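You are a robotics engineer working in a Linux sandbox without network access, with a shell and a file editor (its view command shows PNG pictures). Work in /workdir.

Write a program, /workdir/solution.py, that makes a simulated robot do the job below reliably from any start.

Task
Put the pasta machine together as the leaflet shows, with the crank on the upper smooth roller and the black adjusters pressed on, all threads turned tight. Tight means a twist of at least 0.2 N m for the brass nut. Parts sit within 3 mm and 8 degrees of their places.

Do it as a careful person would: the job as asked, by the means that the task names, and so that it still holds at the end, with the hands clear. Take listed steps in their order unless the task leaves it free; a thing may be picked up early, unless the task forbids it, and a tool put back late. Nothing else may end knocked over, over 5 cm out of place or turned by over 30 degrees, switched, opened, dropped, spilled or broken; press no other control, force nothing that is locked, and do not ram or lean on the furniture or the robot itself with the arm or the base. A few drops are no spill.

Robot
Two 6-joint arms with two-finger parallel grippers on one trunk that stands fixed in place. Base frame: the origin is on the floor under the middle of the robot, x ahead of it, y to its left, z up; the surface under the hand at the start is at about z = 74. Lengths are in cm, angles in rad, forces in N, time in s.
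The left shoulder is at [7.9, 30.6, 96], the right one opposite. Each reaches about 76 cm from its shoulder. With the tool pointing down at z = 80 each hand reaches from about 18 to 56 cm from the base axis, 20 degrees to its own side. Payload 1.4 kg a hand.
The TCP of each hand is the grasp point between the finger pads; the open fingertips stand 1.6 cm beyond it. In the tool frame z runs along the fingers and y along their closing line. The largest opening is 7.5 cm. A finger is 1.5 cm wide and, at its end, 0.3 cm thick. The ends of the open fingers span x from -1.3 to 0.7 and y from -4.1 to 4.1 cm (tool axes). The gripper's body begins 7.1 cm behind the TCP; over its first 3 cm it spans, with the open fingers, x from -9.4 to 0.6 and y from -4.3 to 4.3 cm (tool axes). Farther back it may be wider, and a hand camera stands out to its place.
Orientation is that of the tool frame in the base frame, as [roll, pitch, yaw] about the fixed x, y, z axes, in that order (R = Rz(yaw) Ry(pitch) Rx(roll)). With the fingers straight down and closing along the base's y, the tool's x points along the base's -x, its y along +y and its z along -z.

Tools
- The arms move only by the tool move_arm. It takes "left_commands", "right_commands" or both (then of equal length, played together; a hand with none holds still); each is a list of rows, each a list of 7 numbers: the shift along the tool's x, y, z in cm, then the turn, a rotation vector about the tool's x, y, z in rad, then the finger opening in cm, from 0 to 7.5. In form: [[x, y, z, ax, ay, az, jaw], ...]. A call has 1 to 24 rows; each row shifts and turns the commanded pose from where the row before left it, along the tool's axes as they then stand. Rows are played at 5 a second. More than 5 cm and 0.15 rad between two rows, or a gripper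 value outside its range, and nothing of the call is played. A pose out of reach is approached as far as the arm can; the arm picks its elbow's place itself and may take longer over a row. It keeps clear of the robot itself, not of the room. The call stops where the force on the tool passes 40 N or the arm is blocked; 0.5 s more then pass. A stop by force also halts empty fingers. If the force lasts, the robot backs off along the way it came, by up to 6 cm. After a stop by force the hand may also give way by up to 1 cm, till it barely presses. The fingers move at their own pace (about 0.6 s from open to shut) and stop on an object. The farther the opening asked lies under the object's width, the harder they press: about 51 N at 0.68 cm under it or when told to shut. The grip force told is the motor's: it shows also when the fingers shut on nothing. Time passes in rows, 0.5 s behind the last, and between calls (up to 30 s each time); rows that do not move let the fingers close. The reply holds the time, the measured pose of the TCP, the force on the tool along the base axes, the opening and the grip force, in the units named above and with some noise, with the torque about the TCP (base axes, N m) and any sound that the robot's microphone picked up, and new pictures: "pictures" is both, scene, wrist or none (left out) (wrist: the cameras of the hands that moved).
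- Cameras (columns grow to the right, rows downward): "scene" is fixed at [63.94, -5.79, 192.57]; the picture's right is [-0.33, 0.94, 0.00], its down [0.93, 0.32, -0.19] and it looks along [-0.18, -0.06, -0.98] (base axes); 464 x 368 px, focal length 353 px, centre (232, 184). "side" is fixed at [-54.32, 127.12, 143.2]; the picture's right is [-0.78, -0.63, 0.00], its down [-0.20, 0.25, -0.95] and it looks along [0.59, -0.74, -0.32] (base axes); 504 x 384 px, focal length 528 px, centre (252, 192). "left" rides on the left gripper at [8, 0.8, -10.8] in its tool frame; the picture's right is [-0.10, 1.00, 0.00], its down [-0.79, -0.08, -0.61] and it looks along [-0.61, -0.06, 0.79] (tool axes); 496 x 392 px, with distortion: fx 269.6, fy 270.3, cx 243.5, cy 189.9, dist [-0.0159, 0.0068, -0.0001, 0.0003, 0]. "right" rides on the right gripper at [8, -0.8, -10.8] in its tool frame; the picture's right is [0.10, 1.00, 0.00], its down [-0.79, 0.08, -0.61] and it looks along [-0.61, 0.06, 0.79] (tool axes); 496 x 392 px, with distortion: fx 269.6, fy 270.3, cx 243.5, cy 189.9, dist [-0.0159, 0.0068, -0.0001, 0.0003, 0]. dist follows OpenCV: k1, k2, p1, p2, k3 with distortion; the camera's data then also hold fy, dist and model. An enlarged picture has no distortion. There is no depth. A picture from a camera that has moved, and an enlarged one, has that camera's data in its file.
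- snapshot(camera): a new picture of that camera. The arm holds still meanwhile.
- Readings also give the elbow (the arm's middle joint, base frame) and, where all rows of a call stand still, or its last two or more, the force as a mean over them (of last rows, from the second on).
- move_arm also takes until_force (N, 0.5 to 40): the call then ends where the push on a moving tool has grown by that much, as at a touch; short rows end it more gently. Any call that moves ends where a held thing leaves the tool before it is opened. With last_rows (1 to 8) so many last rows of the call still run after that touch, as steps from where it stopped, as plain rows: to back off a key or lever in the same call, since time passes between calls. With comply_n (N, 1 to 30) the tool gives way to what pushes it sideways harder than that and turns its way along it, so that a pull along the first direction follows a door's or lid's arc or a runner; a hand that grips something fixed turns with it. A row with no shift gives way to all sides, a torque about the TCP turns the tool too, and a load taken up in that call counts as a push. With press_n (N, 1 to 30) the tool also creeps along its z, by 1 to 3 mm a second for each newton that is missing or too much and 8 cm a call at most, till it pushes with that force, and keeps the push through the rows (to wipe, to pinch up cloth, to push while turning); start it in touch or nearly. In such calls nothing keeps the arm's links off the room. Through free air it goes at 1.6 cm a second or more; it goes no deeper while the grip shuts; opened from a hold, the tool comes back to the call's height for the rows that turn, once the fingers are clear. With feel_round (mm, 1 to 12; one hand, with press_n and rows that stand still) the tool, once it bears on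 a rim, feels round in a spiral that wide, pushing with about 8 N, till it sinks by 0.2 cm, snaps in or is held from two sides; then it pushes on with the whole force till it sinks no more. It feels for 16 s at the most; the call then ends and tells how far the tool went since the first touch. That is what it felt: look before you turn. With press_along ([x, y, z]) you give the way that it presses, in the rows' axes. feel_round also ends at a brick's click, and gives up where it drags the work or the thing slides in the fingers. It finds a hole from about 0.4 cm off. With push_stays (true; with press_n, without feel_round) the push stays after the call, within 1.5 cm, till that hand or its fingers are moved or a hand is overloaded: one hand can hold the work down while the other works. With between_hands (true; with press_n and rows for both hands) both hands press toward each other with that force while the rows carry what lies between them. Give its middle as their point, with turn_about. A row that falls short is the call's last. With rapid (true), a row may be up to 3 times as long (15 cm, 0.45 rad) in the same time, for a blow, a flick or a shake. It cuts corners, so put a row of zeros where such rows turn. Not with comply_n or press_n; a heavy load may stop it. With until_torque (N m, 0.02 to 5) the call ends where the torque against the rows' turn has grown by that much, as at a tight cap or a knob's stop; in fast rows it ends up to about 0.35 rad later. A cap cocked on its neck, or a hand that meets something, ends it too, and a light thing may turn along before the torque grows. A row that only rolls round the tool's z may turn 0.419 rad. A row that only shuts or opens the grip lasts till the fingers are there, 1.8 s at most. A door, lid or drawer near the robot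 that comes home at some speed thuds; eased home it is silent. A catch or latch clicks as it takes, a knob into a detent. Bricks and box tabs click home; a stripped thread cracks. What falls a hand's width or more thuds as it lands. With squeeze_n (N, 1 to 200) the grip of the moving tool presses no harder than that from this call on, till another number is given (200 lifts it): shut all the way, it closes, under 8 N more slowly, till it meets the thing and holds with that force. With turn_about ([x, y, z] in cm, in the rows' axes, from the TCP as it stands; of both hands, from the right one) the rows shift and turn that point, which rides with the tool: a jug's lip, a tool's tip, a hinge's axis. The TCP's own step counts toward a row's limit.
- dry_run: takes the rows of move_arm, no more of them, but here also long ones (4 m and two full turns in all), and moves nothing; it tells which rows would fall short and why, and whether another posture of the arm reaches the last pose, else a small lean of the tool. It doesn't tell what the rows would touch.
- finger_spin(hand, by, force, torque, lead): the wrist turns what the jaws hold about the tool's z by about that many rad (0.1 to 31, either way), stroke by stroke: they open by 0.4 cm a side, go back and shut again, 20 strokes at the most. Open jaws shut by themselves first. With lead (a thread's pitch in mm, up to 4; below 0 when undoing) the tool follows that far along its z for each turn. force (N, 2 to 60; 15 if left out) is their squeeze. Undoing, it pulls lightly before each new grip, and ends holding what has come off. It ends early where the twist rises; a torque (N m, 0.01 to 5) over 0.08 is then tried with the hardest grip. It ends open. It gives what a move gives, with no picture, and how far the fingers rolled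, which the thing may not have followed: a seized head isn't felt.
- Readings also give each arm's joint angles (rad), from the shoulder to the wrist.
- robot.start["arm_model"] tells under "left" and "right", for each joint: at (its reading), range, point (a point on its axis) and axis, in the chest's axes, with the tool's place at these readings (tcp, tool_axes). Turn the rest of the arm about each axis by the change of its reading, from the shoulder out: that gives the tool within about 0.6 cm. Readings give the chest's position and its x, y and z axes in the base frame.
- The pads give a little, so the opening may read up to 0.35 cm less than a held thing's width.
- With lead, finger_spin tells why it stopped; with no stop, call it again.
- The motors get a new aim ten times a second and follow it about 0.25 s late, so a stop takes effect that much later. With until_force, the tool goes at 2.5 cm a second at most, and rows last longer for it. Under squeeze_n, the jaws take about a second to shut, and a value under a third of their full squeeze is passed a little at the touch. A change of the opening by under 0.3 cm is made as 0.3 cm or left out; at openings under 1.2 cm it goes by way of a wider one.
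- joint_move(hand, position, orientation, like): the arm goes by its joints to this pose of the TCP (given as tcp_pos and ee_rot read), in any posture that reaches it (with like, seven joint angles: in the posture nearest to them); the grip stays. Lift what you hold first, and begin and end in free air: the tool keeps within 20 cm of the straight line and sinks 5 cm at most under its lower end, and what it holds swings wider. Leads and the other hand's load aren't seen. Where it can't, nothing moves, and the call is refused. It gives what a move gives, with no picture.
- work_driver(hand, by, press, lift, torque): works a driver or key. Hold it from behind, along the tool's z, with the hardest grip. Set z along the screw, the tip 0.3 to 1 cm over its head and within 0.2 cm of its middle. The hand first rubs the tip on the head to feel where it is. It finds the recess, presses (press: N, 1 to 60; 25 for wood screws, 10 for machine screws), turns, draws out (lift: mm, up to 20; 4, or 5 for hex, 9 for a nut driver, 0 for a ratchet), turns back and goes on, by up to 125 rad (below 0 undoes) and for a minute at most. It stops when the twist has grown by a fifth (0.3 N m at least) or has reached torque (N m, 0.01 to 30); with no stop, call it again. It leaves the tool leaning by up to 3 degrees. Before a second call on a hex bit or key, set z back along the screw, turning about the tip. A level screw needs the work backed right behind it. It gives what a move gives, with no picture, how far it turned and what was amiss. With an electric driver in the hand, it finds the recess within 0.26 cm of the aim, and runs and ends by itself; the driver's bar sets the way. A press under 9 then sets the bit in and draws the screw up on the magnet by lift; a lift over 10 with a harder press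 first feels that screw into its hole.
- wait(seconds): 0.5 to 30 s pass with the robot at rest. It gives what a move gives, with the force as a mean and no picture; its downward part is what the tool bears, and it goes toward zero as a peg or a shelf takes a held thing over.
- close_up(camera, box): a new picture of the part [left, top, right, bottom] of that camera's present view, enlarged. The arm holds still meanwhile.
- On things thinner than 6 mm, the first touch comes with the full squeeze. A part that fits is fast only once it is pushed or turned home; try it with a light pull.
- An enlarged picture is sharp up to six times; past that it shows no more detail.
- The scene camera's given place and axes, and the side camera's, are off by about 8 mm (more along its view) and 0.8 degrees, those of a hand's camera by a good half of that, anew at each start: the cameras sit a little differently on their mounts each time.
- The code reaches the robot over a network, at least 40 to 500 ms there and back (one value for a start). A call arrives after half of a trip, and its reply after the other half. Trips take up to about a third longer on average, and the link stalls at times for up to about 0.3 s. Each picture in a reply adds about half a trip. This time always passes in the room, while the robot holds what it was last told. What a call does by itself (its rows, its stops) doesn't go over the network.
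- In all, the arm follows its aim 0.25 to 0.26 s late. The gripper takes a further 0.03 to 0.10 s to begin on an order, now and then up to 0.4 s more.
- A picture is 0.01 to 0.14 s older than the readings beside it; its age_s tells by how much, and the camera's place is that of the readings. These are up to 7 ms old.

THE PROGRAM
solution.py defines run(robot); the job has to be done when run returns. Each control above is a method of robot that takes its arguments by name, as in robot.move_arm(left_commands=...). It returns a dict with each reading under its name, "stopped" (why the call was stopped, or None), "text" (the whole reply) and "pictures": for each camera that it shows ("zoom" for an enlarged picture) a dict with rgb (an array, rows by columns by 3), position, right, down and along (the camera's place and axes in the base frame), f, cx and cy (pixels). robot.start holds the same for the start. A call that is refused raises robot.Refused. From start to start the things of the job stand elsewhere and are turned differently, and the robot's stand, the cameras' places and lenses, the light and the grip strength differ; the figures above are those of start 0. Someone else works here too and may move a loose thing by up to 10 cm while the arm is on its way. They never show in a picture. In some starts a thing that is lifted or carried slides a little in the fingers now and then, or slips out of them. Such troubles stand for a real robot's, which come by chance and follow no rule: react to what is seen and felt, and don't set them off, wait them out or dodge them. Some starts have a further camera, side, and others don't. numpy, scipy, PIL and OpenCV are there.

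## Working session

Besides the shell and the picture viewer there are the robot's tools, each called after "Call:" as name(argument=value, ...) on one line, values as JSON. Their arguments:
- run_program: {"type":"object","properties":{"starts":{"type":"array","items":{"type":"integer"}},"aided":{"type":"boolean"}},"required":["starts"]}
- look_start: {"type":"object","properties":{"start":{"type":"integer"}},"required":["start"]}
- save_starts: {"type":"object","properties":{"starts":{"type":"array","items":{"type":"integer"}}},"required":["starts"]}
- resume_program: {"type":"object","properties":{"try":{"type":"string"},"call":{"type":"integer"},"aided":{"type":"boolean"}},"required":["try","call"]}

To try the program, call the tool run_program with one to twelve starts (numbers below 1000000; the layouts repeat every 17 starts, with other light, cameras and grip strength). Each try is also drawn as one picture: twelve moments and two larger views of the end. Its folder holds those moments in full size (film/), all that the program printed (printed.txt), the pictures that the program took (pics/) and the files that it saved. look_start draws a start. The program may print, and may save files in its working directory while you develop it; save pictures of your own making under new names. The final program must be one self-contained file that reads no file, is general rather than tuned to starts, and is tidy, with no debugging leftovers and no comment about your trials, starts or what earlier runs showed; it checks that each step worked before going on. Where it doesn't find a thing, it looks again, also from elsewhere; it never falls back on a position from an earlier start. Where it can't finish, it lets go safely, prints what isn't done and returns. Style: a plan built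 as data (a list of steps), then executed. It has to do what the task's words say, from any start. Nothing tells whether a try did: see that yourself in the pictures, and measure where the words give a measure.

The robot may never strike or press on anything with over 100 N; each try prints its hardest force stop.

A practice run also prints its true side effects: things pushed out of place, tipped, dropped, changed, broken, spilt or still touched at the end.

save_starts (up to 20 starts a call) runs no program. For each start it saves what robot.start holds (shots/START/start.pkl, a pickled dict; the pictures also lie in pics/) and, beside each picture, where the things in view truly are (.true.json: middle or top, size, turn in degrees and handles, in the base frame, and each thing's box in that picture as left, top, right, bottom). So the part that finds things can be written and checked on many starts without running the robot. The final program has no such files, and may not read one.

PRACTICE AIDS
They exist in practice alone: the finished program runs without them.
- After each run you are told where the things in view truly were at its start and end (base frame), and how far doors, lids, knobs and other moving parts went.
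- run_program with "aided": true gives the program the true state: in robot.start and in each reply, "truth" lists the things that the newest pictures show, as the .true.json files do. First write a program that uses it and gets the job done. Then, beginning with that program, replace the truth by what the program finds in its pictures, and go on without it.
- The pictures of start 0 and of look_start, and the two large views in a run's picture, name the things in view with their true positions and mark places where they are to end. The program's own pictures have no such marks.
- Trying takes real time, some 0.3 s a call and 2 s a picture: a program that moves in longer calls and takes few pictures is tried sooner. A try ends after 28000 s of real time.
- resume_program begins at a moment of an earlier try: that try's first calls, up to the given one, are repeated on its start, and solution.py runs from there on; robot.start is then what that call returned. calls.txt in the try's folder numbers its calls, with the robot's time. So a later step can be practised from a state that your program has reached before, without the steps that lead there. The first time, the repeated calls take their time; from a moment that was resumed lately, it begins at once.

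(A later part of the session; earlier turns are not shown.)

View /workdir/runs/069_start143/film.png

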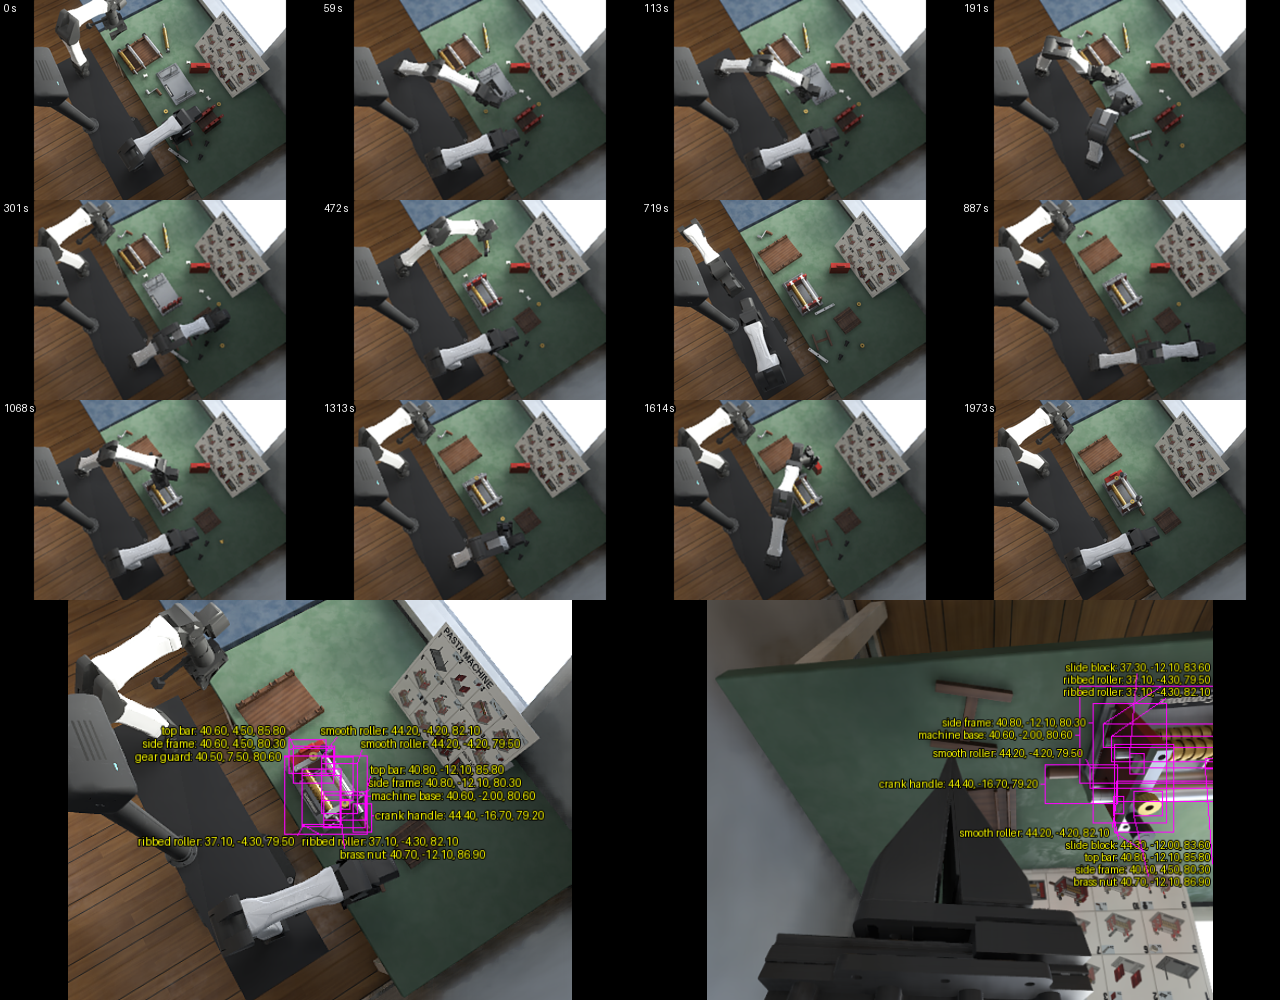

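```bash
cd /workdir; python3 dev/final.py /tmp/final.py; wc -c /tmp/final.py; sed -n 1,580p /tmp/final.py
```

```text
3551 lines; longest 157
186242 /tmp/final.py
"""Assembles the pasta machine with two arms, guided by the scene camera and the hand cameras."""
import copy
import itertools
import math

import cv2
import numpy as np
from scipy import ndimage
from scipy.optimize import linprog
from scipy.spatial.transform import Rotation


class Trouble(Exception):
    """A step did not work out."""


# ---------------------------------------------------------------- poses (4x4 matrices, cm)

HANDS = ("left", "right")
EX, EY, EZ = np.eye(3)
DEG = math.pi / 180


def unit(v):
    v = np.asarray(v, float)
    return v / (np.linalg.norm(v, axis=-1, keepdims=True) + 1e-12)


def rot(vector):
    return cv2.Rodrigues(np.array(vector, float))[0]


def rotvec(R):
    return Rotation.from_matrix(R[:3, :3]).as_rotvec()


def pose(p=(0, 0, 0), R=None):
    T = np.eye(4)
    T[:3, 3] = p
    if R is not None:
        T[:3, :3] = R
    return T


def turn(axis, angle):
    return pose(R=rot(np.asarray(axis, float) * angle))


def shift(x=0.0, y=0.0, z=0.0):
    return pose((x, y, z))


def inv(T):
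    return pose(-T[:3, :3].T @ T[:3, 3], T[:3, :3].T)


def apply(T, points):
    return np.asarray(points, float) @ T[:3, :3].T + T[:3, 3]


def moved(T, by):
    return pose(T[:3, 3] + by, T[:3, :3])


def gap(A, B):
    """Distance and angle between two poses."""
    cos = (np.trace(A[:3, :3].T @ B[:3, :3]) - 1) / 2
    return float(np.linalg.norm(A[:3, 3] - B[:3, 3])), math.acos(min(1.0, max(-1.0, cos)))


def between(A, B, s):
    return pose(A[:3, 3] + s * (B[:3, 3] - A[:3, 3]), A[:3, :3] @ rot(s * rotvec(A[:3, :3].T @ B[:3, :3])))


def heading(T, axis=0):
    return math.atan2(T[1, axis], T[0, axis])


def wrap(angle):
    return (angle + math.pi) % (2 * math.pi) - math.pi


def tool_pose(p, yaw=0.0, pitch=0.0, roll=0.0):
    """Fingers down, camera on the near side; pitch tips the fingers forward, roll tips them sideways."""
    return pose(p, rot(EZ * yaw) @ rot(EX * roll) @ rot(-EY * pitch) @ np.diag([-1.0, 1.0, -1.0]))


# ---------------------------------------------------------------- arm kinematics

class Kinematics:
    """Closed-form model of one arm: swivel, shoulder, elbow, wrist pitch, wrist roll, tool spin."""

    UPPER, FORE, FORE_BEND = 26.4, math.hypot(24.5, 6.0), math.atan2(24.5, 6.0)
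    OUTSET, NECK, REACH, CRANK, STRAIGHTEST = 2.0, 7.4, 16.63, 4.4, 0.32
    HOME = np.diag([-1.0, 1.0, -1.0])

    def __init__(self, start, hand):
        model = start["arm_model"][hand]
        chest = np.array(start["chest position"], float)
        self.root = np.array([model["point"][0][0], model["point"][0][1], model["point"][1][2]]) + chest
        self.side = -1.0 if hand == "left" else 1.0
        self.limits = np.array([model["range"][i] for i in (0, 1, 3, 4, 5, 6)])
        self.least = np.where(np.arange(6) == 2, self.STRAIGHTEST, self.limits[:, 0])

    def solve(self, T):
        """Joint angles (n, 6), the margin to the nearest limit in rad, and elbow and wrist points."""
        T = np.asarray(T).reshape(-1, 4, 4)
        R = T[:, :3, :3]
        centre = T[:, :3, 3] - self.REACH * R[:, :, 2] - self.CRANK * R[:, :, 0] - self.root
        swivel = np.arctan2(centre[:, 1], centre[:, 0])
        c, s = np.cos(swivel)[:, None], np.sin(swivel)[:, None]
        B = R @ self.HOME
        M0, M1, M2 = c * B[:, 0] + s * B[:, 1], c * B[:, 1] - s * B[:, 0], B[:, 2]
        pitch = np.arctan2(M0[:, 2], M2[:, 2])
        roll = -np.arcsin(np.clip(M1[:, 2], -1, 1))
        spin = np.arctan2(M1[:, 0], M1[:, 1])
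        r = np.hypot(centre[:, 0], centre[:, 1]) - self.OUTSET + self.NECK * np.sin(pitch)
        z = centre[:, 2] + self.NECK * np.cos(pitch)
        span = np.hypot(r, z)
        cos = (span ** 2 - self.UPPER ** 2 - self.FORE ** 2) / (2 * self.UPPER * self.FORE)
        bend = np.arccos(np.clip(cos, -1, 1))
        shoulder = np.arctan2(r, z) - np.arctan2(self.FORE * np.sin(bend), self.UPPER + self.FORE * np.cos(bend))
        elbow = bend - self.FORE_BEND + math.pi / 2
        q = np.stack([self.side * swivel, shoulder, elbow, pitch - shoulder - elbow + math.pi,
                      math.pi / 2 - self.side * roll, -self.side * spin], 1)
        margin = np.minimum(q - self.limits[:, 0], self.limits[:, 1] - q).min(1)
        margin = np.minimum(margin, np.where(cos < 1, bend - 0.15, -0.15 - (span - self.UPPER - self.FORE) / 10))
        out = np.concatenate([c, s, 0 * c], 1)
        joint = lambda radius, height: self.root + (radius[:, None] + self.OUTSET) * out + height[:, None] * EZ
        points = np.stack([joint(self.UPPER * np.sin(shoulder), self.UPPER * np.cos(shoulder)), joint(r, z),
                           centre + self.root], 1)
        return q, margin, points

    def margin(self, T):
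        return self.solve(T)[1]

    def chain(self, q):
        """The tool's pose, and a point on each joint's axis and the axis."""
        pitch = q[1] + q[2] + q[3] - math.pi
        fore = q[1] + q[2] - math.pi / 2 + self.FORE_BEND
        swivel = rot(EZ * self.side * q[0])
        out, across = swivel[:, 0], swivel[:, 1]
        shoulder = self.root + self.OUTSET * out
        elbow = shoulder + self.UPPER * (math.sin(q[1]) * out + math.cos(q[1]) * EZ)
        wrist = elbow + self.FORE * (math.sin(fore) * out + math.cos(fore) * EZ)
        neck = swivel @ rot(EY * pitch)
        centre = wrist - self.NECK * neck[:, 2]
        R = neck @ rot(EX * self.side * (math.pi / 2 - q[4])) @ rot(-EZ * self.side * q[5]) @ self.HOME
        axes = np.array([self.side * EZ, across, across, across, -self.side * neck[:, 0], self.side * R[:, 2]])
        T = pose(centre + self.REACH * R[:, 2] + self.CRANK * R[:, 0], R)
        return T, np.array([self.root, shoulder, elbow, wrist, centre, centre]), axes

    def forward(self, q):
        return self.chain(q)[0]

    def jacobian(self, q, point):
        """Shift of a point that rides on the tool, and the turn, per rad of each joint (6 x 6)."""
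        _, origins, axes = self.chain(q)
        return np.vstack([np.cross(axes, point - origins).T, axes.T])

    def holding_torque(self, q):
        """What the motors give to carry the arm's own weight, in N m."""
        T, origins, axes = self.chain(q)
        masses = ((1, 1.2, (origins[1] + origins[2]) / 2), (2, 0.85, (origins[2] + origins[3]) / 2), (3, 0.45, origins[3]),
                  (4, 0.4, origins[4]), (5, 0.7, apply(T, (-self.CRANK, 0, -10))))
        return sum((np.arange(6) <= link) * np.cross(axes, at - origins)[:, 2] * mass * 0.0981 for link, mass, at in masses)


def read_pose(reply, hand):
    return pose(reply[hand + "_tcp_pos"], Rotation.from_euler("xyz", reply[hand + "_ee_rot"]).as_matrix())


def read_joints(reply, hand):
    return np.array(reply[hand + "_joint angles"], float)[[0, 1, 3, 4, 5, 6]]


# ---------------------------------------------------------------- shapes: solids and the edges a camera sees

TABLE, STEEL, WHITE, BLACK, BRASS, RED, WOOD = range(7)
AXIS_FRAME = [np.roll(np.eye(3), -(k + 1), axis=1) for k in range(3)]


class Shape:
    """A rigid body as boxes and cylinders (for hiding and clearance), sampled edges (for matching) and spots of paint.

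    The paint shows by rise above its spots, whichever side of the body is up."""

    def __init__(self, spacing=0.2, rise=0.0):
        self.spacing, self.rise = spacing, rise
        self.solid_list, self.edge_list, self.cones, self.spot_list = [], [], [], []

    def tint(self, paint, x=0.0, y=0.0, z=0.0):
        """A grid of points at which pictures show this paint."""
        grid = np.stack(np.meshgrid(x, y, z, paint), -1).reshape(-1, 4)
        self.spot_list.append(grid.astype(float))
        return self

    def block(self, x, y, z):
        low, high = np.array([x, y, z], float).T
        self.solid_list.append((pose((low + high) / 2), np.abs(high - low) / 2, False))
        return self

    def line(self, a, b, n1, n2, count=None, soft=False):
        """An edge between faces with these normals; a soft (rounded) one shows only against the background."""
        a, b = np.array(a, float), np.array(b, float)
        count = count or max(1, round(np.linalg.norm(b - a) / self.spacing))
        s = (np.arange(count)[:, None] + 0.5) / count
        rest = np.tile(np.concatenate([unit(b - a), unit(n1), unit(n2), [soft]]), (count, 1))
        self.edge_list.append(np.hstack([a + s * (b - a), rest]))
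        return self

    def prism(self, axis, outline, low, high, caps=(True, True), sides=True, soft=False):
        """Edges of a counter-clockwise outline drawn out along an axis."""
        F = AXIS_FRAME[axis]
        points = np.array(outline, float)
        after = np.roll(points, -1, 0)
        normals = [F @ (d[1], -d[0], 0) for d in unit(after - points)]
        for i, (a, b) in enumerate(zip(points, after)):
            for level, sign, shown in zip((low, high), (-1, 1), caps):
                if shown:
                    self.line(F @ (*a, level), F @ (*b, level), normals[i], sign * F[:, 2], soft=soft)
            if sides:
                self.line(F @ (*a, low), F @ (*a, high), normals[i - 1], normals[i], soft=soft)
        return self

    def box(self, x, y, z, **which):
        self.prism(2, [(x[0], y[0]), (x[1], y[0]), (x[1], y[1]), (x[0], y[1])], *z, **which)
        return self.block(x, y, z)

    def stake(self, x, y, z, bevel):
        """An upright box with bevelled lower edges and no upper ones."""
        rim = np.array([(x[0], y[0]), (x[1], y[0]), (x[1], y[1]), (x[0], y[1])])
        sole = rim + bevel * np.sign(rim.mean(0) - rim)
        for k, side in enumerate((-EY, EX, EY, -EX)):
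            self.line((*rim[k], z[0] + bevel), (*rim[k - 3], z[0] + bevel), side, side - EZ)
            self.line((*sole[k], z[0]), (*sole[k - 3], z[0]), side - EZ, -EZ)
        return self.box(x, y, (z[0] + bevel, z[1]), caps=(False, False)).block(sole[:2, 0], sole[1:3, 1], z)

    def circle(self, axis, centre, level, radius, n1=(0, 1), n2=(1, 0), soft=False):
        """A rim; the normals of its two faces are given as (radial, axial)."""
        F = AXIS_FRAME[axis]
        count = max(14, round(6 * radius / self.spacing))
        a = np.arange(count) * 2 * math.pi / count
        radial = np.outer(np.cos(a), F[:, 0]) + np.outer(np.sin(a), F[:, 1])
        faces = [unit(n[0] * radial + n[1] * F[:, 2]) for n in (n1, n2)]
        self.edge_list.append(np.hstack([F @ (*centre, level) + radius * radial, np.cross(F[:, 2], radial), *faces,
                                         np.full((count, 1), soft)]))
        return self

    def rod(self, axis, centre, low, high, radius, rims=(True, True), outline=True, bevel=0.0):
        F = AXIS_FRAME[axis]
        self.solid_list.append((pose(F @ (*centre, (low + high) / 2), F), np.array([radius, radius, (high - low) / 2]), True))
        if outline:
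            self.cones.append((F @ (*centre, low + bevel), F @ (*centre, high - bevel), radius))
        for level, sign, shown in zip((low, high), (-1, 1), rims):
            if shown and bevel:
                self.circle(axis, centre, level, radius - bevel, (0, sign), (1, sign))
                self.circle(axis, centre, level - sign * bevel, radius, (1, sign), (1, 0))
            elif shown:
                self.circle(axis, centre, level, radius, (0, sign))
        return self

    def hole(self, axis, centre, level, radius, sign=1):
        return self.circle(axis, centre, level, radius, (0, sign), (0, sign))

    def finish(self):
        self.edges = np.vstack(self.edge_list) if self.edge_list else np.zeros((0, 13))
        spots = np.vstack(self.spot_list or [np.zeros((0, 4))])
        self.spots, self.paints = spots[:, :3], spots[:, 3].astype(int)
        self.frames = np.array([s[0] for s in self.solid_list])
        self.halves = np.array([s[1] for s in self.solid_list])
        self.round = np.array([s[2] for s in self.solid_list])
        ring = np.arange(12) * math.pi / 6
        corners = np.array([(x, y, z) for x in (-1, 1) for y in (-1, 1) for z in (-1, 1)])
        barrel = np.array([(math.cos(a), math.sin(a), z) for a in ring for z in (-1, 1)])
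        self.hulls = [apply(T, (barrel if is_round else corners) * half) for T, half, is_round in self.solid_list]
        self.corners = np.vstack(self.hulls)
        self.centre = (self.corners.min(0) + self.corners.max(0)) / 2
        self.radius = float(np.linalg.norm(self.corners - self.centre, axis=1).max())
        self.outline, self.skin = self.surface(1.5), self.surface(min(0.5, self.radius / 4))
        return self

    def surface(self, spacing):
        """Points over the solids, close enough together for clearance checks."""
        points = []
        for T, half, is_round in self.solid_list:
            grid = np.stack(np.meshgrid(*(np.linspace(-1, 1, 1 + min(20, math.ceil(2 * h / spacing))) for h in half)), -1).reshape(-1, 3)
            grid = grid[np.abs(grid).max(1) == 1]
            if is_round:
                grid[:, :2] /= np.maximum(1, np.hypot(grid[:, :1], grid[:, 1:2]))
            points.append(apply(T, grid * half))
        points = np.vstack(points)
        return points[np.unique(np.round(points / (0.6 * spacing)), axis=0, return_index=True)[1]]

    def contour(self, eye):
        """Points and directions of the edges that face an eye at this place (in the shape's own frame)."""
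        sight = unit(eye - self.edges[:, :3])
        facing = np.stack([(sight * self.edges[:, k:k + 3]).sum(1) for k in (6, 9)])
        found = [self.edges[(facing.max(0) > 0.08) & ((facing.min(0) < 0.05) | (self.edges[:, 12] == 0)), :6]]
        for a, b, radius in self.cones:
            along = unit(b - a)
            across = eye - a - along * ((eye - a) @ along)
            far = np.linalg.norm(across)
            if far > 1.5 * radius:
                count = max(2, round(np.linalg.norm(b - a) / self.spacing))
                axis = a + (np.arange(count)[:, None] + 0.5) / count * (b - a)
                cos = radius / far
                for sign in (-1, 1):
                    offset = radius * (cos * across + sign * math.sqrt(1 - cos * cos) * np.cross(along, across)) / far
                    found.append(np.hstack([axis + offset, np.tile(along, (count, 1))]))
        return np.vstack(found)


class Solids:
    """The solids of several placed shapes, for line-of-sight and distance questions."""

    def __init__(self, placed):
        placed = list(placed)
        self.frames = np.concatenate([T @ shape.frames for shape, T in placed] or [np.zeros((0, 4, 4))])
        self.halves = np.concatenate([shape.halves for shape, _ in placed] or [np.zeros((0, 3))])
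        self.round = np.concatenate([shape.round for shape, _ in placed] or [np.zeros(0, bool)])
        self.size = np.linalg.norm(self.halves, axis=1)

    def hidden(self, eye, points, slack=0.12):
        """Which of the points lie behind a solid as seen from the eye."""
        rays = points - eye
        length = np.linalg.norm(rays, axis=1)
        rays = rays / length[:, None]
        offset = self.frames[:, :3, 3] - eye
        depth = offset @ rays.T
        near = (offset ** 2).sum(1)[:, None] - depth ** 2 < self.size[:, None] ** 2
        solid, ray = np.nonzero(near & (depth - self.size[:, None] < length))
        R = self.frames[solid, :3, :3]
        o, d = np.einsum("nij,ni->nj", R, -offset[solid]), np.einsum("nij,ni->nj", R, rays[ray])
        half = np.maximum(self.halves[solid] - 0.03, 0.01)
        d[np.abs(d) < 1e-9] = 1e-9
        t1, t2 = (-half - o) / d, (half - o) / d
        enter, leave = np.minimum(t1, t2).max(1), np.maximum(t1, t2).min(1)
        a, b = (d[:, :2] ** 2).sum(1), (o[:, :2] * d[:, :2]).sum(1)
        root = b * b - a * ((o[:, :2] ** 2).sum(1) - half[:, 0] ** 2)
        is_round, spread = self.round[solid], np.sqrt(np.maximum(root, 0))
        enter = np.where(is_round, np.maximum(enter, (-b - spread) / a), enter)
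        leave = np.where(is_round, np.minimum(leave, (-b + spread) / a), leave)
        out = np.zeros(len(points), bool)
        out[ray[(enter < leave) & (leave > 0) & (enter < length[ray] - slack)]] = True
        return out

    def distance(self, points, within=4.0):
        """Signed distance from each point to the nearest solid, capped at `within`."""
        out = np.full(len(points), float(within))
        if not len(points):
            return out
        low, high = points.min(0) - within, points.max(0) + within
        extent = np.einsum("nij,nj->ni", np.abs(self.frames[:, :3, :3]), self.halves)
        first, last = self.frames[:, :3, 3] - extent, self.frames[:, :3, 3] + extent
        for k in np.flatnonzero((first < high).all(1) & (last > low).all(1)):
            q = np.abs((points - self.frames[k, :3, 3]) @ self.frames[k, :3, :3])
            if self.round[k]:
                q = np.stack([np.hypot(q[:, 0], q[:, 1]), q[:, 2]], 1) - self.halves[k, 1:]
            else:
                q = q - self.halves[k]
            outside = np.maximum(q, 0)
            out = np.minimum(out, np.sqrt(np.einsum("ij,ij->i", outside, outside)) + np.minimum(q.max(1), 0))
        return out


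# ---------------------------------------------------------------- maps of the table

class Chart:
    """A raster over the table."""

    CELL, ORIGIN, SIZE = 0.25, np.array([10.0, -75.0]), (340, 600)

    def cells(self, points):
        return np.round((points[..., :2] - self.ORIGIN) / self.CELL).astype(np.int32)

    def paint(self, raster, points, value):
        cv2.fillConvexPoly(raster, cv2.convexHull(self.cells(points)[:, ::-1]), float(value))

    def read(self, raster, points):
        cells = np.clip(self.cells(points), 0, np.array(self.SIZE) - 1)
        return raster[cells[..., 0], cells[..., 1]]


class Relief(Chart):
    """The heights of the table and of the things, up to a top, on which a fallen part can come to lie."""

    def __init__(self, level, placed=(), top=3.4):
        self.level, self.placed, self.heights = level, placed, np.full(self.SIZE, level, np.float32)
        for hull in sorted((apply(T, hull) for shape, T in placed for hull in shape.hulls), key=lambda hull: hull[:, 2].max()):
            if hull[:, 2].max() < level + top:
                self.paint(self.heights, hull, hull[:, 2].max())

    def under(self, shape, T):
        """Points of a shape and the heights under them; a graze at its rim does not count."""
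        points, centre = apply(T, shape.skin), apply(T, shape.centre)
        inward = unit((centre - points) * (1, 1, 0) + 1e-6)
        return points, np.minimum(self.read(self.heights, points), self.read(self.heights, points + 0.4 * inward))

    def sunk(self, shape, T):
        points, heights = self.under(shape, T)
        return max(0.0, np.percentile(heights - points[:, 2], 98) - 0.3)

    def bears(self, shape, T):
        return self.under(shape, T)[1].max() > self.level + 0.1

    def props(self, shape, T):
        """Whether something stands against the upper half of a leaning shape."""
        points = apply(T, shape.skin)
        return abs(Solids(self.placed).distance(points[points[:, 2] > points[:, 2].mean() - 1]).min()) < 1.2

    def settle(self, shape, T, eye):
        """The pose, about the same for this eye, in which a shape rests on what is under it."""
        for _ in range(2 * int(self.bears(shape, T))):
            (points, heights), centre = self.under(shape, T), apply(T, shape.centre)
            levers = np.column_stack([np.ones(len(points)), (points - centre)[:, :2]])
            rise, a, b = linprog((1, 0, 0), -levers, points[:, 2] - heights, bounds=[(None, None)] + 2 * [(-0.035 * shape.radius, 0.035 * shape.radius)]).x
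            T = nudge(T, np.concatenate([(eye - centre) * rise / (eye - centre)[2], (b, -a, 0)]), centre)
        return T


# ---------------------------------------------------------------- the parts of the kit

def base_shape(plate=1.2, ease=0.08, rod=8.3, rod_r=0.39, rod_top=13.2, gauge=1.03, ridge=1.82, half=0.24, length=6.0,
               outer=-13.2, end_y=6.16, end_a=-13.46, end_b=-9.76, label_x=4.5, label_a=-7.14, label_b=-5.34):
    """Origin on the table midway between the rods; x toward the crank, y toward the smooth rollers."""
    s = Shape(0.3).box((-14 + ease, 10.4 - ease), (-7.5 + ease, 7.5 - ease), (ease, plate - ease), sides=False, soft=True)
    s.prism(2, [(-label_x, label_a), (label_x, label_a), (label_x, label_b), (-label_x, label_b)], plate, plate, (False, True), False)
    rails = [((outer - half, outer + half), (-length, length))]
    for side in (-1, 1):
        s.rod(2, (side * rod, 0), plate, rod_top, rod_r, (False, False)).hole(2, (side * rod, 0), rod_top, rod_r - 0.08)
        rails.append(((end_a, end_b), (side * end_y - half, side * end_y + half)))
        rails += [((side * rod + off - half, side * rod + off + half), (-length, length)) for off in (-gauge, gauge)]
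    for x, y in rails:
        s.box(x, y, (plate, ridge), caps=(False, True), sides=False)
    return s.tint(STEEL, (-11.5, -6, -2, 2, 6), (-4, 0, 6.5), plate).finish()


def frame_shape(thick=0.7, wide=6.6, tall=9.6, slot=3.5, gapw=0.65, floor=3.7, pin=5.7, pin_r=0.3, pin_top=10.2, bore=0.44):
    """Origin at the middle of the lower edge; x across the plate."""
    outline = [(-wide, 0), (wide, 0), (wide, tall)]
    for y in (slot, -slot):
        outline += [(y + gapw, tall), (y + gapw, floor), (y - gapw, floor), (y - gapw, tall)]
    s = Shape(0.2).prism(0, outline + [(-wide, tall)], -thick, thick).hole(2, (0, 0), tall, bore)
    s.block((-thick, thick), (-wide, wide), (0, floor)).block((-thick, thick), (gapw - slot, slot - gapw), (0, tall))
    for side in (-1, 1):
        s.block((-thick, thick), (side * (slot + gapw), side * wide), (0, tall))
        s.rod(2, (0, side * pin), tall, pin_top, pin_r, (False, True))
    return s.tint(RED, 0, (-5, -1.8, 1.8, 5), (3, 6, 9)).finish()


def roller_shape(ribbed, body=7.5, radius=1.25, bevel=0.2, axle=0.58, tip=11.2, gear_a=-10.08, gear_b=-9.25, gear_r=1.3):
    """Origin at the middle of the drum; x toward the plain end."""
    s = Shape(0.2).rod(0, (0, 0), -body, body, radius, bevel=bevel)
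    s.rod(0, (0, 0), body, tip, axle, (False, True)).rod(0, (0, 0), gear_b, -body, axle, (False, False))
    s.rod(0, (0, 0), gear_a, gear_b, gear_r, (False, False), False).hole(0, (0, 0), gear_a, axle - 0.04, -1)
    for level, sign in ((gear_a + 0.08, -1), (gear_b, 1)):
        s.circle(0, (0, 0), level, gear_r - 0.1, (0, sign), (1, 0.5 * sign), soft=True)
    s.tint(BRASS if ribbed else STEEL, (-6, -3.6, -1.2, 1.2, 3.6, 6), (-0.4, 0.4)).tint(STEEL, (-8.3, 8.5, 10))
    return s.tint(BLACK, -9.7, (-0.7, 0, 0.7), (-0.5, 0.5)).finish()


def block_shape(long=1.2, inner=0.72, waist=0.6, wide=0.95, tall=2.0, under=1.0, foot=0.7, bevel=0.15):
    """Origin under the middle; x across the frame that it straddles."""
    half = [(long, -wide), (long, wide), (inner, wide), (inner, waist)]
    half += [(-x, y) for x, y in half[:1:-1]]
    outline = half + [(-x, -y) for x, y in half]
    s = Shape(0.08, rise=0.7).prism(2, outline, under, tall, (False, True), False).block((-long, long), (-waist, waist), (under, tall))
    s.stake((-foot, foot), (-waist, waist), (0, under), bevel)
    for x in ((-long, -inner), (inner, long)):
        s.stake(x, (-wide, wide), (under - bevel, tall), bevel)
    return s.tint(WHITE, (-0.8, 0, 0.8), (-0.3, 0.3), tall - s.rise).finish()


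def with_pin(s):
    """Adds the top bar's pin for the adjuster."""
    return s.rod(2, (0, 3.5), 1.18, 2.17, 0.33, (False, True))


def bar_shape(wide=0.785, long=6.58, low=0.02, thick=1.18, bore=0.43, eye=5.7, eye_r=0.35):
    """Origin under the middle hole; the adjuster's pin stands toward +y."""
    s = with_pin(Shape(0.12).box((-wide, wide), (-long, long), (low, thick)))
    for y, radius in ((-eye, eye_r), (0, bore), (eye, eye_r)):
        s.hole(2, (0, y), thick, radius).hole(2, (0, y), 0, radius, -1)
    return s.tint(STEEL, (-0.3, 0.3), (-4.6, -3, -1.3, 1.3, 2.5, 4.6), 0.9).finish()


def nut_shape(neck=0.8, neck_r=0.8, radius=1.22, tall=1.9, bore=0.42):
    s = Shape(0.08).rod(2, (0, 0), 0, neck, neck_r, (True, False)).rod(2, (0, 0), neck, tall, radius)
    return s.hole(2, (0, 0), tall, bore).hole(2, (0, 0), 0, bore, -1).tint(BRASS, (-0.6, 0.6), (-0.6, 0.6), 1.5).finish()


def guard_shape(deep=1.6, wide=5.8, tall=9.0, wall=0.3, grip_a=-1.32, grip_b=-0.38, grip_y=2.5, top=10.8):
    """Origin under the middle; open toward +x."""
    s = Shape(0.2).prism(2, [(-deep, -wide), (deep, -wide), (deep, wide), (-deep, wide)], 0, tall, (False, True))
    s.line((-deep, -wide, 0), (-deep, wide, 0), -EX, -EX)
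    s.block((-deep, wall - deep), (-wide, wide), (0, tall)).block((-deep, deep), (-wide, wide), (tall - wall, tall))
    for side in (-1, 1):
        s.block((-deep, deep), (side * (wide - wall), side * wide), (0, tall))
        s.line((-deep, side * wide, 0), (deep, side * wide, 0), side * EY, side * EY)
    return s.box((grip_a, grip_b), (-grip_y, grip_y), (tall, top)).tint(RED, -1.4, (-5, 0, 5), (2, 5)).tint(RED, (-1, 1), (-5, 0, 5), 8.8).finish()


def adjuster_shape(stem=2.0, stem_r=0.75, radius=1.15, tall=3.4):
    """Origin at the mouth of the socket; z toward the knob."""
    s = Shape(0.08).rod(2, (0, 0), 0, stem, stem_r, (True, False)).rod(2, (0, 0), stem, tall, radius)
    return s.tint(BLACK, 0, 0, (0.4, 1.2)).tint(BLACK, (-0.5, 0.5), (-0.5, 0.5), 2.8).finish()


def crank_shape(hub=3.2, hub_r=0.95, bore=0.65, seam=2.1, arm=2.7, arm_w=0.6, throw=5.5, over=6.25, grip_r=1.0, end=8.0):
    """Origin at the mouth of the socket; x along the axle, the arm toward -z."""
    s = Shape(0.12).rod(0, (0, 0), 0, hub, hub_r).hole(0, (0, 0), 0, bore, -1).circle(0, (0, 0), seam, hub_r, (1, 0))
    s.box((arm, hub), (-arm_w, arm_w), (-over, -0.8))
    s.tint(STEEL, (0.6, 1.6, 2.6)).tint(STEEL, 2.95, 0, (-2, -4)).tint(WOOD, (4, 5.5, 7), 0, -throw)
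    return s.rod(0, (0, -throw), hub, end, grip_r, bevel=0.2).finish()


def roller_rack_shape(inner=7.7, outer=9.05, long=11.25, floor=0.6, wall=2.0, lug=3.0):
    s = Shape(0.3).block((-inner, inner), (-long, long), (0, floor))
    for side in (-1, 1):
        x = sorted((side * inner, side * outer))
        s.box(x, (-long, long), (0, wall), sides=False, soft=True).line((-inner, side * long, floor), (inner, side * long, floor), EZ, side * EY)
        for y in (-9.75, -3.25, 3.25, 9.75):
            s.block(x, (y - 1.4, y - 0.65), (wall, lug)).block(x, (y + 0.65, y + 1.4), (wall, lug))
    return s.tint(WOOD, (-8.4, -4, 4, 8.4), (-6.5, 0, 6.5), 1).finish()


def frame_rack_shape(wide=6.5, long=6.25, floor=0.8, rib=1.6):
    s = Shape(0.3).box((-wide, wide), (-long, long), (0, floor), sides=False, soft=True)
    for x in (-4.55, -2.45, 2.45, 4.55):
        s.block((x - 0.25, x + 0.25), (-long, long), (floor, rib))
    return s.tint(WOOD, (-5.7, -1, 1, 5.7), (-5, 0, 5), floor).finish()


def bar_rack_shape(wide=5.0, inner=3.6, outer=4.8, tall=1.2, web=0.8, web_top=0.6):
    s = Shape(0.2).box((-web, web), (-inner, inner), (0, web_top), caps=(False, True), sides=False)
    s.box((-wide, wide), (-outer, -inner), (0, tall)).box((-wide, wide), (inner, outer), (0, tall))
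    return s.tint(WOOD, (-4, -2, 0, 2, 4), (-4.2, 4.2), 1).tint(WOOD, 0, (-2, 0, 2), 0.5).finish()


# ---------------------------------------------------------------- the gripper

FIN_Z = (-4.8, -4.0, -3.0, -2.0, -1.0, 0.0, 1.6)
FIN_BACK = (-8.6, -6.4, -4.9, -3.8, -2.9, -2.0, -0.6)
FIN_THICK = (2.9, 2.4, 1.9, 1.35, 0.85, 0.5, 0.3)
FIN_FRONT, WIDEST, LINK_RADIUS = 0.65, 7.5, 4.8


def finger_balls():
    """Balls (x, y, z, radius) that fill one finger, with its inner face at y = 0."""
    balls = []
    for z in (1.45, 0.95, 0.35, -0.35, -1.15, -2.05, -3.05, -4.2):
        radius = np.interp(z, FIN_Z, FIN_THICK) / 2
        front, back = FIN_FRONT - radius, np.interp(z, FIN_Z, FIN_BACK) + radius
        balls += [(x, radius, z, radius) for x in np.linspace(back, front, 1 + math.ceil((front - back) / max(0.6, 1.5 * radius)))]
    return np.array(balls)


FINGER = finger_balls()
PALM = np.array([(x, y, -7.2, 1.45) for x in np.linspace(-8.3, -0.6, 5) for y in np.linspace(-3.2, 3.2, 4)]
                + [(-4.4, 0, -10.5, 3.3), (-4.4, 0, -13.5, 3.4), (-4.4, 0, -16.6, 3.9)] + [(x, 0, -12.3, 1.0) for x in (0, 2, 4, 6)])
WRIST = Shape().block((-8.6, -0.2), (-4.2, 4.2), (-26, -8.3)).block((-0.2, 10), (-2, 2), (-13.6, -10.4)).finish()


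def hand_shape(opening):
    """The gripper as it hides things from its own camera."""
    s = Shape().block((-9.4, 0.6), (-4.4, 4.4), (-8.3, -6.1))
    levels = (1.7, 0.8, 0.0, -1.0, -2.0, -3.0, -4.0, -6.2)
    for front, rear in zip(levels, levels[1:]):
        for side in (-1, 1):
            across = side * (opening / 2 - 0.08), side * (opening / 2 + np.interp(rear, FIN_Z, FIN_THICK) + 0.1)
            s.block((np.interp(rear, FIN_Z, FIN_BACK), FIN_FRONT + 0.1), across, (rear, front))
    return s.finish()


def limb(a, b):
    """Shape and pose of the link between two joints."""
    shape = Shape().rod(2, (0, 0), -4, np.linalg.norm(b - a) + 4, LINK_RADIUS).finish()
    return shape, pose(a, Rotation.align_vectors([b - a], [EZ])[0].as_matrix())
```

```bash
cd /workdir; grep -nE '#|"""' /tmp/final.py | grep -iE 'start|trial|\btry\b|tries|\brun|earlier|seen in|showed|debug|TODO|layout|practice|truth'; echo ---; grep -nE 'open\(|pickle|imwrite|np\.save|truth|print\(' /tmp/final.py; echo ---; cat src/n_job.py src/m_thread.py src/m_tpress.py
```

```text
887:    """Poses of a shape, round T, from which a fit is worth starting."""
896:    """Poses of the camera, round its present one, from which a fit of known bodies is worth starting."""
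1002:    """The pixels at which a fixed camera's view differs from an earlier likeness."""
1054:    """Fits one thing into a view, starting at T, and rates how well edges and paint agree.
1471:        """Takes in the result of a fit whose camera started from expect(rows)."""
1618:        """After a stop the commands of both arms start afresh at about the read poses."""
2058:        """Fits the held thing into its hand's picture, starting from likely poses; gives the best fit."""
2147:    growth is the room that each centimetre out of a tight place has to gain; detours counts the random postures to try."""
2385:        """Adds the price of tight room, or rules out what would touch something, for (hand, twin, grip) entries."""
2468:    """Hops (from, column, to) that take a part from the start to a goal, by way of spots on the table if need be."""
3208:        """Runs the nut down and turns it on with the hardest grip; gives the twist that it then takes beyond friction."""
3512:    """Gets ready for another try: at first with a held part still in hand, later from fresh looks at table and machine."""
---
2422:    def is_open(self, solids):
2504:    if not start.is_open(solids):
2525:    is_open = lambda t, gone: Station(world, t, t.T).is_open(world.obstacles([t, *gone]))
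2528:            if is_open(thing, group):
2529:                return next((t for t in group if is_open(t, ())), None)
3094:            print(f"{seat.name} has left the fingers")
3507:        print(f"while letting go: {trouble}")
3508:    print("not done: " + "; ".join(step.goal for step in left))
3548:            print(f"{step.goal}: {trouble}")
3551:    print("the pasta machine is put together")
---
# ---------------------------------------------------------------- getting the table ready

def look_over_table(world):
    """Surveys the table, and again with the arms parked otherwise while parts are missing."""
    unseen = clear_the_view(world, False)
    world.survey()
    for _ in range(2):
        if world.unfound() and unseen.any():
            unseen &= clear_the_view(world, unseen)
            world.survey()


def learn_arms(world, looks=6):
    for arm in world.arms.values():
        calibrate(world, arm, looks)


def swept_by(world, T):
    """The patch of table over which the base slides to this pose."""
    plate = BASE.shape.hulls[0]
    return np.vstack([apply(between(world.machine, T, s), plate) for s in (0, 0.5, 1)])


def in_the_way(world, T, things):
    patch = cv2.convexHull(swept_by(world, T)[:, :2].astype(np.float32))
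    depth = lambda t: max(cv2.pointPolygonTest(patch, p[:2].tolist(), True) for p in apply(t.T, t.shape.outline))
    return [t for t in things if depth(t) > -1.6]


def rod_reach(world, T):
    """How far the farther rod is from the shoulder on its side."""
    rods = apply(T, [(-ROD, 0, 0), (ROD, 0, 0)])[:, :2]
    return max(np.linalg.norm(rods - arm.kin.root[:2], axis=1).min() for arm in world.arms.values())


def choose_berth(world):
    """A place for the base where a hand can stand straight over each rod, with little in the way."""
    racks, parts = [t for t in world.loose() if not t.kind.grips], [t for t in world.loose() if t.kind.grips]
    floor = Floor(world, [(t.shape, t.T) for t in racks])
    facing = math.copysign(QUARTER, heading(world.machine))
    places = [pose((x, y, world.level), rot(EZ * (facing + a * DEG))) for x in range(37, 47, 2) for y in np.arange(-9, 10, 1.5) for a in (-12, -6, 0, 6, 12)]

    def price(T):
        room = floor.room(apply(T, BASE.shape.outline)).min()
        return (20 * len(in_the_way(world, T, racks)) + len(in_the_way(world, T, parts)) + 6 / (room + 0.1)
                + 0.6 * max(0, rod_reach(world, T) - 41) + 0.4 * max(0, 14 - world.inland(T[:3, 3])[0]) + 0.05 * abs(wrap(heading(T) - facing)) / DEG)

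    return min((T for T in places if rod_reach(world, T) < 44.5), key=price)


def slide_base(world):
    """Takes the base by its two rods and slides it to its berth."""
    base = Thing(Sighting(BASE, world.machine, None, 1.0))
    ends = [Station(world, base, T, way=(0, 0, 0.1)) for T in (world.machine, world.berth)]
    obstacles = [world.obstacles(), Solids([(BASE.shape, world.berth)])]
    holds = {}
    for h, arm in enumerate(world.arms.values()):
        own = np.array([apply(world.machine, g.T[:3, 3])[1] * arm.kin.side < world.machine[1, 3] * arm.kin.side for g in BASE.grips])
        for end, solids in zip(ends, obstacles):
            end.check(solids, [(h, 0, g) for g in np.flatnonzero(own & np.isfinite(end.costs[h, 0]))])
        costs = np.where(own, ends[0].costs[h, 0] + ends[1].costs[h, 0], np.inf)
        if not np.isfinite(costs.min()):
            raise Trouble(f"the {arm.hand} hand cannot get at the base")
        holds[arm] = BASE.grips[costs.argmin()].T
    for arm, hold in holds.items():
        travel(world, arm, world.machine @ hold @ shift(z=-STAND_OFF), 3.5, rest=2)
        look_at_machine(world, arm)
        arm.reach(world.machine @ hold, 0.3, tries=2)
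    for arm in holds:
        close_fingers(arm, 0.8)
        if arm.width < 0.3:
            raise Trouble(f"the {arm.hand} hand missed its rod")
    rods = {arm: apply(inv(arm.tool), apply(world.machine @ hold, (0, 0, 0))) for arm, hold in holds.items()}
    holds = {arm: inv(world.machine) @ arm.tool for arm in holds}
    now, pull = world.machine, dict.fromkeys(holds, 0.0)
    for _ in range(4):
        count = math.ceil(gap(now, world.berth)[0] / 0.7 + 12 * gap(now, world.berth)[1]) + 2
        rows = {}
        for arm, hold in holds.items():
            path = arm.kin.solve(np.array([between(now, world.berth, (k + 1) / count) @ hold for k in range(count)]))[0]
            pull[arm] += 2.5
            way = (world.berth @ hold - now @ hold)[:3, 3]
            rows[arm] = arm.rows(arm.aims(path, pull[arm] * way / max(1.0, np.linalg.norm(way)))[0])
        play_together(rows)
        now = pose_from_pair([apply(hold, rods[arm]) for arm, hold in holds.items()], [apply(arm.tool, rods[arm]) for arm in holds], world.level)
        trace("slide", now[:3, 3], heading(now) / DEG, [arm.reply[arm.hand + "_wrist_force"] for arm in holds])
        if gap(now, world.berth)[0] < 0.8 and gap(now, world.berth)[1] < 3 * DEG:
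            break
    world.calibration.machine = now
    world.calibration.loosen(0.6, 2)
    for arm in holds:
        arm.relax()
    for arm in holds:
        let_go(arm, 3.5)
    world.berth = None


def pose_from_pair(own, found, level):
    """The pose on the table that takes two points of a body to where they were found."""
    angle = lambda pair: math.atan2(*(pair[1] - pair[0])[1::-1])
    R = rot(EZ * (angle(found) - angle(own)))
    return pose((*(np.mean(found, 0) - R @ np.mean(own, 0))[:2], level), R)


def bring_base_near(world):
    slides = 0
    while rod_reach(world, world.machine) >= 45:
        if (slides := slides + 1) > 3:
            raise Trouble("the base does not come within reach")
        world.berth = choose_berth(world)
        trace("berth", world.berth[:3, 3], heading(world.berth) / DEG)
        for thing in in_the_way(world, world.berth, [t for t in world.loose() if t.kind.grips]):
            set_aside(world, thing)
        checkpoint(world, "cleared")
        slide_base(world)
        look_over_table(world)
        learn_arms(world, 2)


def gather(world):
    """Fetches forward the parts that the growing machine would cut off from the hands, or leave only bad grips on."""
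    for thing in [t for t in world.loose() if t.kind.grips and t.kind is not FRAME and t.score > 0.6]:
        last = max(k for k, seat in enumerate(SEATS) if seat.kind is thing.kind)
        gone = {seat.kind for seat in SEATS[:last]} - {thing.kind}
        built = [(seat.kind.shape, world.machine @ seat.T) for seat in SEATS[:last]]
        cost = lambda more: Station(world, thing, thing.T).least_cost(world.obstacles([thing] + [t for t in world.loose() if t.kind in gone], more))
        later = cost(built)
        if later > 7 and later > cost([]) + 1.5:
            set_aside(world, thing)
# ---------------------------------------------------------------- turning the nuts

PITCH, STROKE = 0.125, 3.3
NUT_GRIP = next(g for g in NUT.grips if g.T[2, 2] < -0.999)


class Screwing:
    """A hand over a nut that sits on its thread; angles count clockwise from above."""

    OPEN, LIGHT, TIGHT = 3.7, 2.1, 0.3

    def __init__(self, world, arm, nut, height):
        self.world, self.arm, self.nut, self.height, self.free = world, arm, nut, height, []
        angles, span = np.arange(0, 4 * math.pi, 0.05), round(STROKE / 0.05) + 1
        margins = arm.kin.margin(np.array([self.tool(angle) for angle in angles]))
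        least = [margins[k:k + span].min() for k in range(len(angles) // 2)]
        self.first, self.margin = angles[np.argmax(least)], max(least)
        self.last = self.first + STROKE

    def tool(self, angle):
        return self.world.machine @ self.nut.seat @ shift(z=self.height) @ turn(EZ, -angle) @ NUT_GRIP.T

    @property
    def angle(self):
        middle = self.first + STROKE / 2
        return middle + wrap(-heading(inv(self.world.machine @ self.nut.seat) @ self.arm.tool @ inv(NUT_GRIP.T)) - middle)

    @property
    def twist(self):
        return self.arm.reply[self.arm.hand + "_moment"][2]

    def swing(self, start, end, **options):
        count = max(2, math.ceil(abs(end - start) / 0.144))
        tools = np.array([self.tool(angle) for angle in np.linspace(start, end, count + 1)[1:]])
        if not self.arm.follow(list(self.arm.kin.solve(tools)[0]), **options):
            raise Trouble("the hand was stopped at a nut")

    def drive(self, start, end):
        self.height = max(0.0, self.height - PITCH * (end - start) / (2 * math.pi))
        self.swing(start, end, free=False, force=(0, 0, -1.5))
        trace("  drive %.2f h %.2f" % (end, self.height), self.twist, "%.3f" % (self.arm.aim - self.arm.read)[5], self.arm.reply[self.arm.hand + "_wrist_force"], self.arm.reply[self.arm.hand + "_finger_force"], self.arm.width,
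              self.world.machine[:3, :3].T @ self.arm.miss(self.tool(end)))

    def settle(self, angle):
        """Brings the open fingers round the nut, if need be anew from above."""
        for _ in range(3):
            if np.linalg.norm(self.arm.miss(self.tool(angle))) < 0.15 or self.arm.reach(self.tool(angle), 0.15, tries=2) < 0.5:
                return
            trace("POOR: nut miss", self.arm.miss(self.tool(angle)))
            self.arm.reach(self.tool(angle) @ shift(z=-2.0), 0.2)
        raise Trouble("the hand does not settle over the nut")

    def regrip(self, angle, opening, look=True):
        """Opens the fingers, turns them back, measures the nut's height and closes them again."""
        arm = self.arm
        if arm.jaw != self.OPEN:
            arm.grip(self.OPEN)
            if np.linalg.norm(arm.miss(self.tool(self.angle))) > 0.35:
                arm.reach(self.tool(self.angle), 0.25, tries=2)
            self.swing(self.angle, angle)
        if look or gap(arm.tool, self.tool(angle))[0] > 0.5 or abs(self.angle - angle) > 0.06:
            if not self.world.sight_machine(arm, self.world.close_up(arm, apply(self.world.machine @ self.nut.seat, (0, 0, -2)), 8.0)):
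                confirm_machine(self.world, arm)
            height, support = measure(self.world, arm, self.nut, EZ, [self.height])
            self.height = max(0.0, height) if support > 0.45 else self.height
        self.settle(angle)
        arm.grip(opening)
        if not 1.6 < arm.width < 2.9:
            raise Trouble("the fingers do not find the nut")

    def run_down(self):
        """Turns the nut with a light grip till it meets the bar; gives the twist that the free nut takes."""
        for count in range(24):
            self.regrip(self.first, self.LIGHT, count % 3 == 0 or self.height < 0.25)
            angles = np.linspace(self.first, self.last, 2 if self.height > 0.17 else 8)
            for start, end in zip(angles, angles[1:]):
                self.drive(start, end)
                if self.height < 0.1 and self.twist > np.median(self.free or [0.05]) + 0.11:
                    return
                self.free.append(self.twist)
        raise Trouble("a nut does not run down its thread")

    def tighten(self):
        """Runs the nut down and turns it on with the hardest grip; gives the twist that it then takes beyond friction."""
        self.run_down()
        angle, free = self.first + 1.0, np.median(self.free or [0.05])
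        self.arm.relax()
        self.regrip(angle, 0.0)
        for _ in range(8):
            self.drive(angle, angle + 0.12)
            angle += 0.12
            if self.twist > free + self.TIGHT:
                break
        trace("tight", self.twist, free)
        return self.twist - free


def tighten(world, seat):
    """Screws a nut that sits on its rod down to the bar and tight."""
    nut = world.filled[seat]
    arms = sorted(world.arms.values(), key=lambda arm: np.linalg.norm(arm.tool[:3, 3] - apply(world.machine, seat.T[:3, 3])) > 10)
    options = [Screwing(world, arm, nut, seat.rest) for arm in arms]
    screwing = options[0] if options[0].margin > 0.1 else max(options, key=lambda option: option.margin)
    if screwing.margin < 0:
        raise Trouble(f"no hand can turn {seat.name}")
    arm = use(world, screwing.arm)
    travel(world, arm, screwing.tool(screwing.first) @ shift(z=-3.0), Screwing.OPEN, rest=2)
    confirm_machine(world, arm)
    screwing.height = max(0.0, height_in(world, arm, seat, (seat.rest, 0.0, *seat.gates)))
    if gap(arm.tool, screwing.tool(screwing.first))[0] > 5:
        travel(world, arm, screwing.tool(screwing.first) @ shift(z=-3.0), rest=2)
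    arm.reach(screwing.tool(screwing.first) @ shift(z=-2.0), 0.25)
    screwing.settle(screwing.first)
    twist = screwing.tighten()
    let_go(arm, Screwing.OPEN)
    world.calibration.loosen(0.3, 1.5)
    confirm_machine(world, arm)
    if height_in(world, arm, seat, (0.0, seat.rest)) > 0.25 or twist < 0.24:
        raise Trouble(f"{seat.name} is not tight")
# ---------------------------------------------------------------- pressing push fits home

TIP = np.array([0, 0, 1.6])


def press(arm, tool, way, point, forces):
    """Pushes harder step by step at a pose in touch, till something snaps home; tells whether it did."""
    for force in forces:
        if "snap" in arm.heard or not arm.glide(tool, free=False, force=force * way, point=point, rest=2):
            break
        trace("  press", force, arm.reply[arm.hand + "_wrist_force"], arm.miss(tool, point))
    return "snap" in arm.heard


def pushing_pose(world, arms, point, way):
    """The arm and the tool pose with which shut fingertips push on a point with least give in the joints."""
    square = Rotation.align_vectors([way], [EZ])[0].as_matrix()
    leans = [np.eye(3)] + [rot(rot(EZ * a * DEG) @ EX * lean * DEG) for lean in (14, 28, 42) for a in range(0, 360, 30)]
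    tools = np.array([pose(point, square @ lean @ rot(EZ * a * DEG)) @ shift(*-TIP) for lean in leans for a in range(0, 360, 20)])
    solids, options = world.obstacles(), []
    for arm in arms:
        q, margin, _ = arm.kin.solve(tools)
        margin = np.minimum(margin, arm.kin.margin(tools - pose(STAND_OFF * way) + np.eye(4)))
        chosen = np.flatnonzero(margin > 0.08)
        if len(chosen):
            room = np.minimum(*(clearance(world, arm, tools[chosen] - pose(back * way) + np.eye(4), 0.0, solids) for back in (1.2, STAND_OFF)))
            for k in chosen[room > 0.7]:
                give = arm.torque_for(q[k], 20 * way, TIP) / STIFFNESS
                pressed = q[k] + 1.5 * give
                free = min(margin[k], (pressed - arm.kin.limits[:, 0]).min(), (arm.kin.limits[:, 1] - pressed).min(), pressed[2] - 0.5)
                if free > 0.03:
                    options.append((30 * np.linalg.norm(give) + 0.35 / free + 3 * (1 - tools[k, :3, 2] @ way), k, arm.hand, give))
    if not options:
        raise Trouble("no hand can get behind the part to push it")
    _, k, hand, give = min(options)
    trace("push pose", hand, tools[k][:3, :3].round(2).tolist(), "give", give, "q", world.arms[hand].kin.solve(tools[k])[0][0])
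    return world.arms[hand], tools[k]


def push_in(world, seat, depth, forces):
    """Pushes a seated part along its way in with shut fingertips, this far out from its seat; gives the arm."""
    point, way = seat.T[:3, 3] + depth * seat.out, -seat.out
    arm, tool = pushing_pose(world, world.arms.values(), apply(world.machine, point), world.machine[:3, :3] @ way)
    own = inv(world.machine) @ tool
    travel(world, use(world, arm), world.machine @ moved(own, -STAND_OFF * way), 0.0, rest=2)
    confirm_machine(world, arm)
    arm.reach(world.machine @ moved(own, -0.8 * way), 0.15, TIP)
    tool, way, arm.heard = world.machine @ moved(own, 0.2 * way), world.machine[:3, :3] @ way, ""
    arm.glide(tool, 0.4, free=False)
    world.filled[seat].snapped = press(arm, tool, way, TIP, forces)
    arm.relax()
    arm.glide(moved(arm.tool, -STAND_OFF * way), 1.2, free=False)
    world.calibration.loosen(0.3, 1.0)
    return arm


def press_home(world, seat):
    """Presses an adjuster on till it snaps."""
    if not world.filled[seat].snapped:
        arm = push_in(world, seat, 3.4, (8, 16, 22, 26, 30, 34, 38))
        if height_in(world, arm, seat, (0.0, *seat.gates)) > 0.25 or not world.filled[seat].snapped:
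            raise Trouble(f"{seat.name} does not snap home")


def settle_crank(world, seat):
    """Looks whether the crank has stayed home while it swung down, and else pushes it on."""
    arm = nearest_arm(world, seat)
    for _ in range(3):
        height = height_in(world, arm, seat, (0.0, 0.6, 1.2))
        if height < 0.15:
            return
        arm = push_in(world, seat, 3.2 + max(0.0, height - 0.5), (4, 8))
    raise Trouble(f"{seat.name} does not stay on its axle")
```

```bash
cd /workdir; python3 dev/final.py; mkdir -p keep; cp solution.py keep/final_070.py; md5sum solution.py; tail -32 solution.py
```

```text
3551 lines; longest 157
1de09fbec3046569ae68298c103abdd7  solution.py
        for hand in HANDS:
            world.calibration.unsettle(hand)
        learn_arms(world, 2)


MOST_SETBACKS = 8


def run(robot):
    carry_out(World(robot), make_plan())


def carry_out(world, plan):
    """Takes the first open step until none is left. A step is open again once its part has come out of its seat."""
    setbacks, upset = dict.fromkeys(plan, 0), False
    while left := [step for step in plan if step.goal not in world.achieved or step.seat not in (None, *world.filled)]:
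        step = left[0]
        world.achieved -= {later.goal for later in left}
        if setbacks[step] == MOST_SETBACKS:
            return give_up(world, left)
        try:
            if upset:
                recover(world, step, setbacks[step])
                upset = False
                continue
            step.take(world)
            world.achieved.add(step.goal)
        except Exception as trouble:
            print(f"{step.goal}: {trouble}")
            setbacks[step] += 1
            upset = True
    print("the pasta machine is put together")
```

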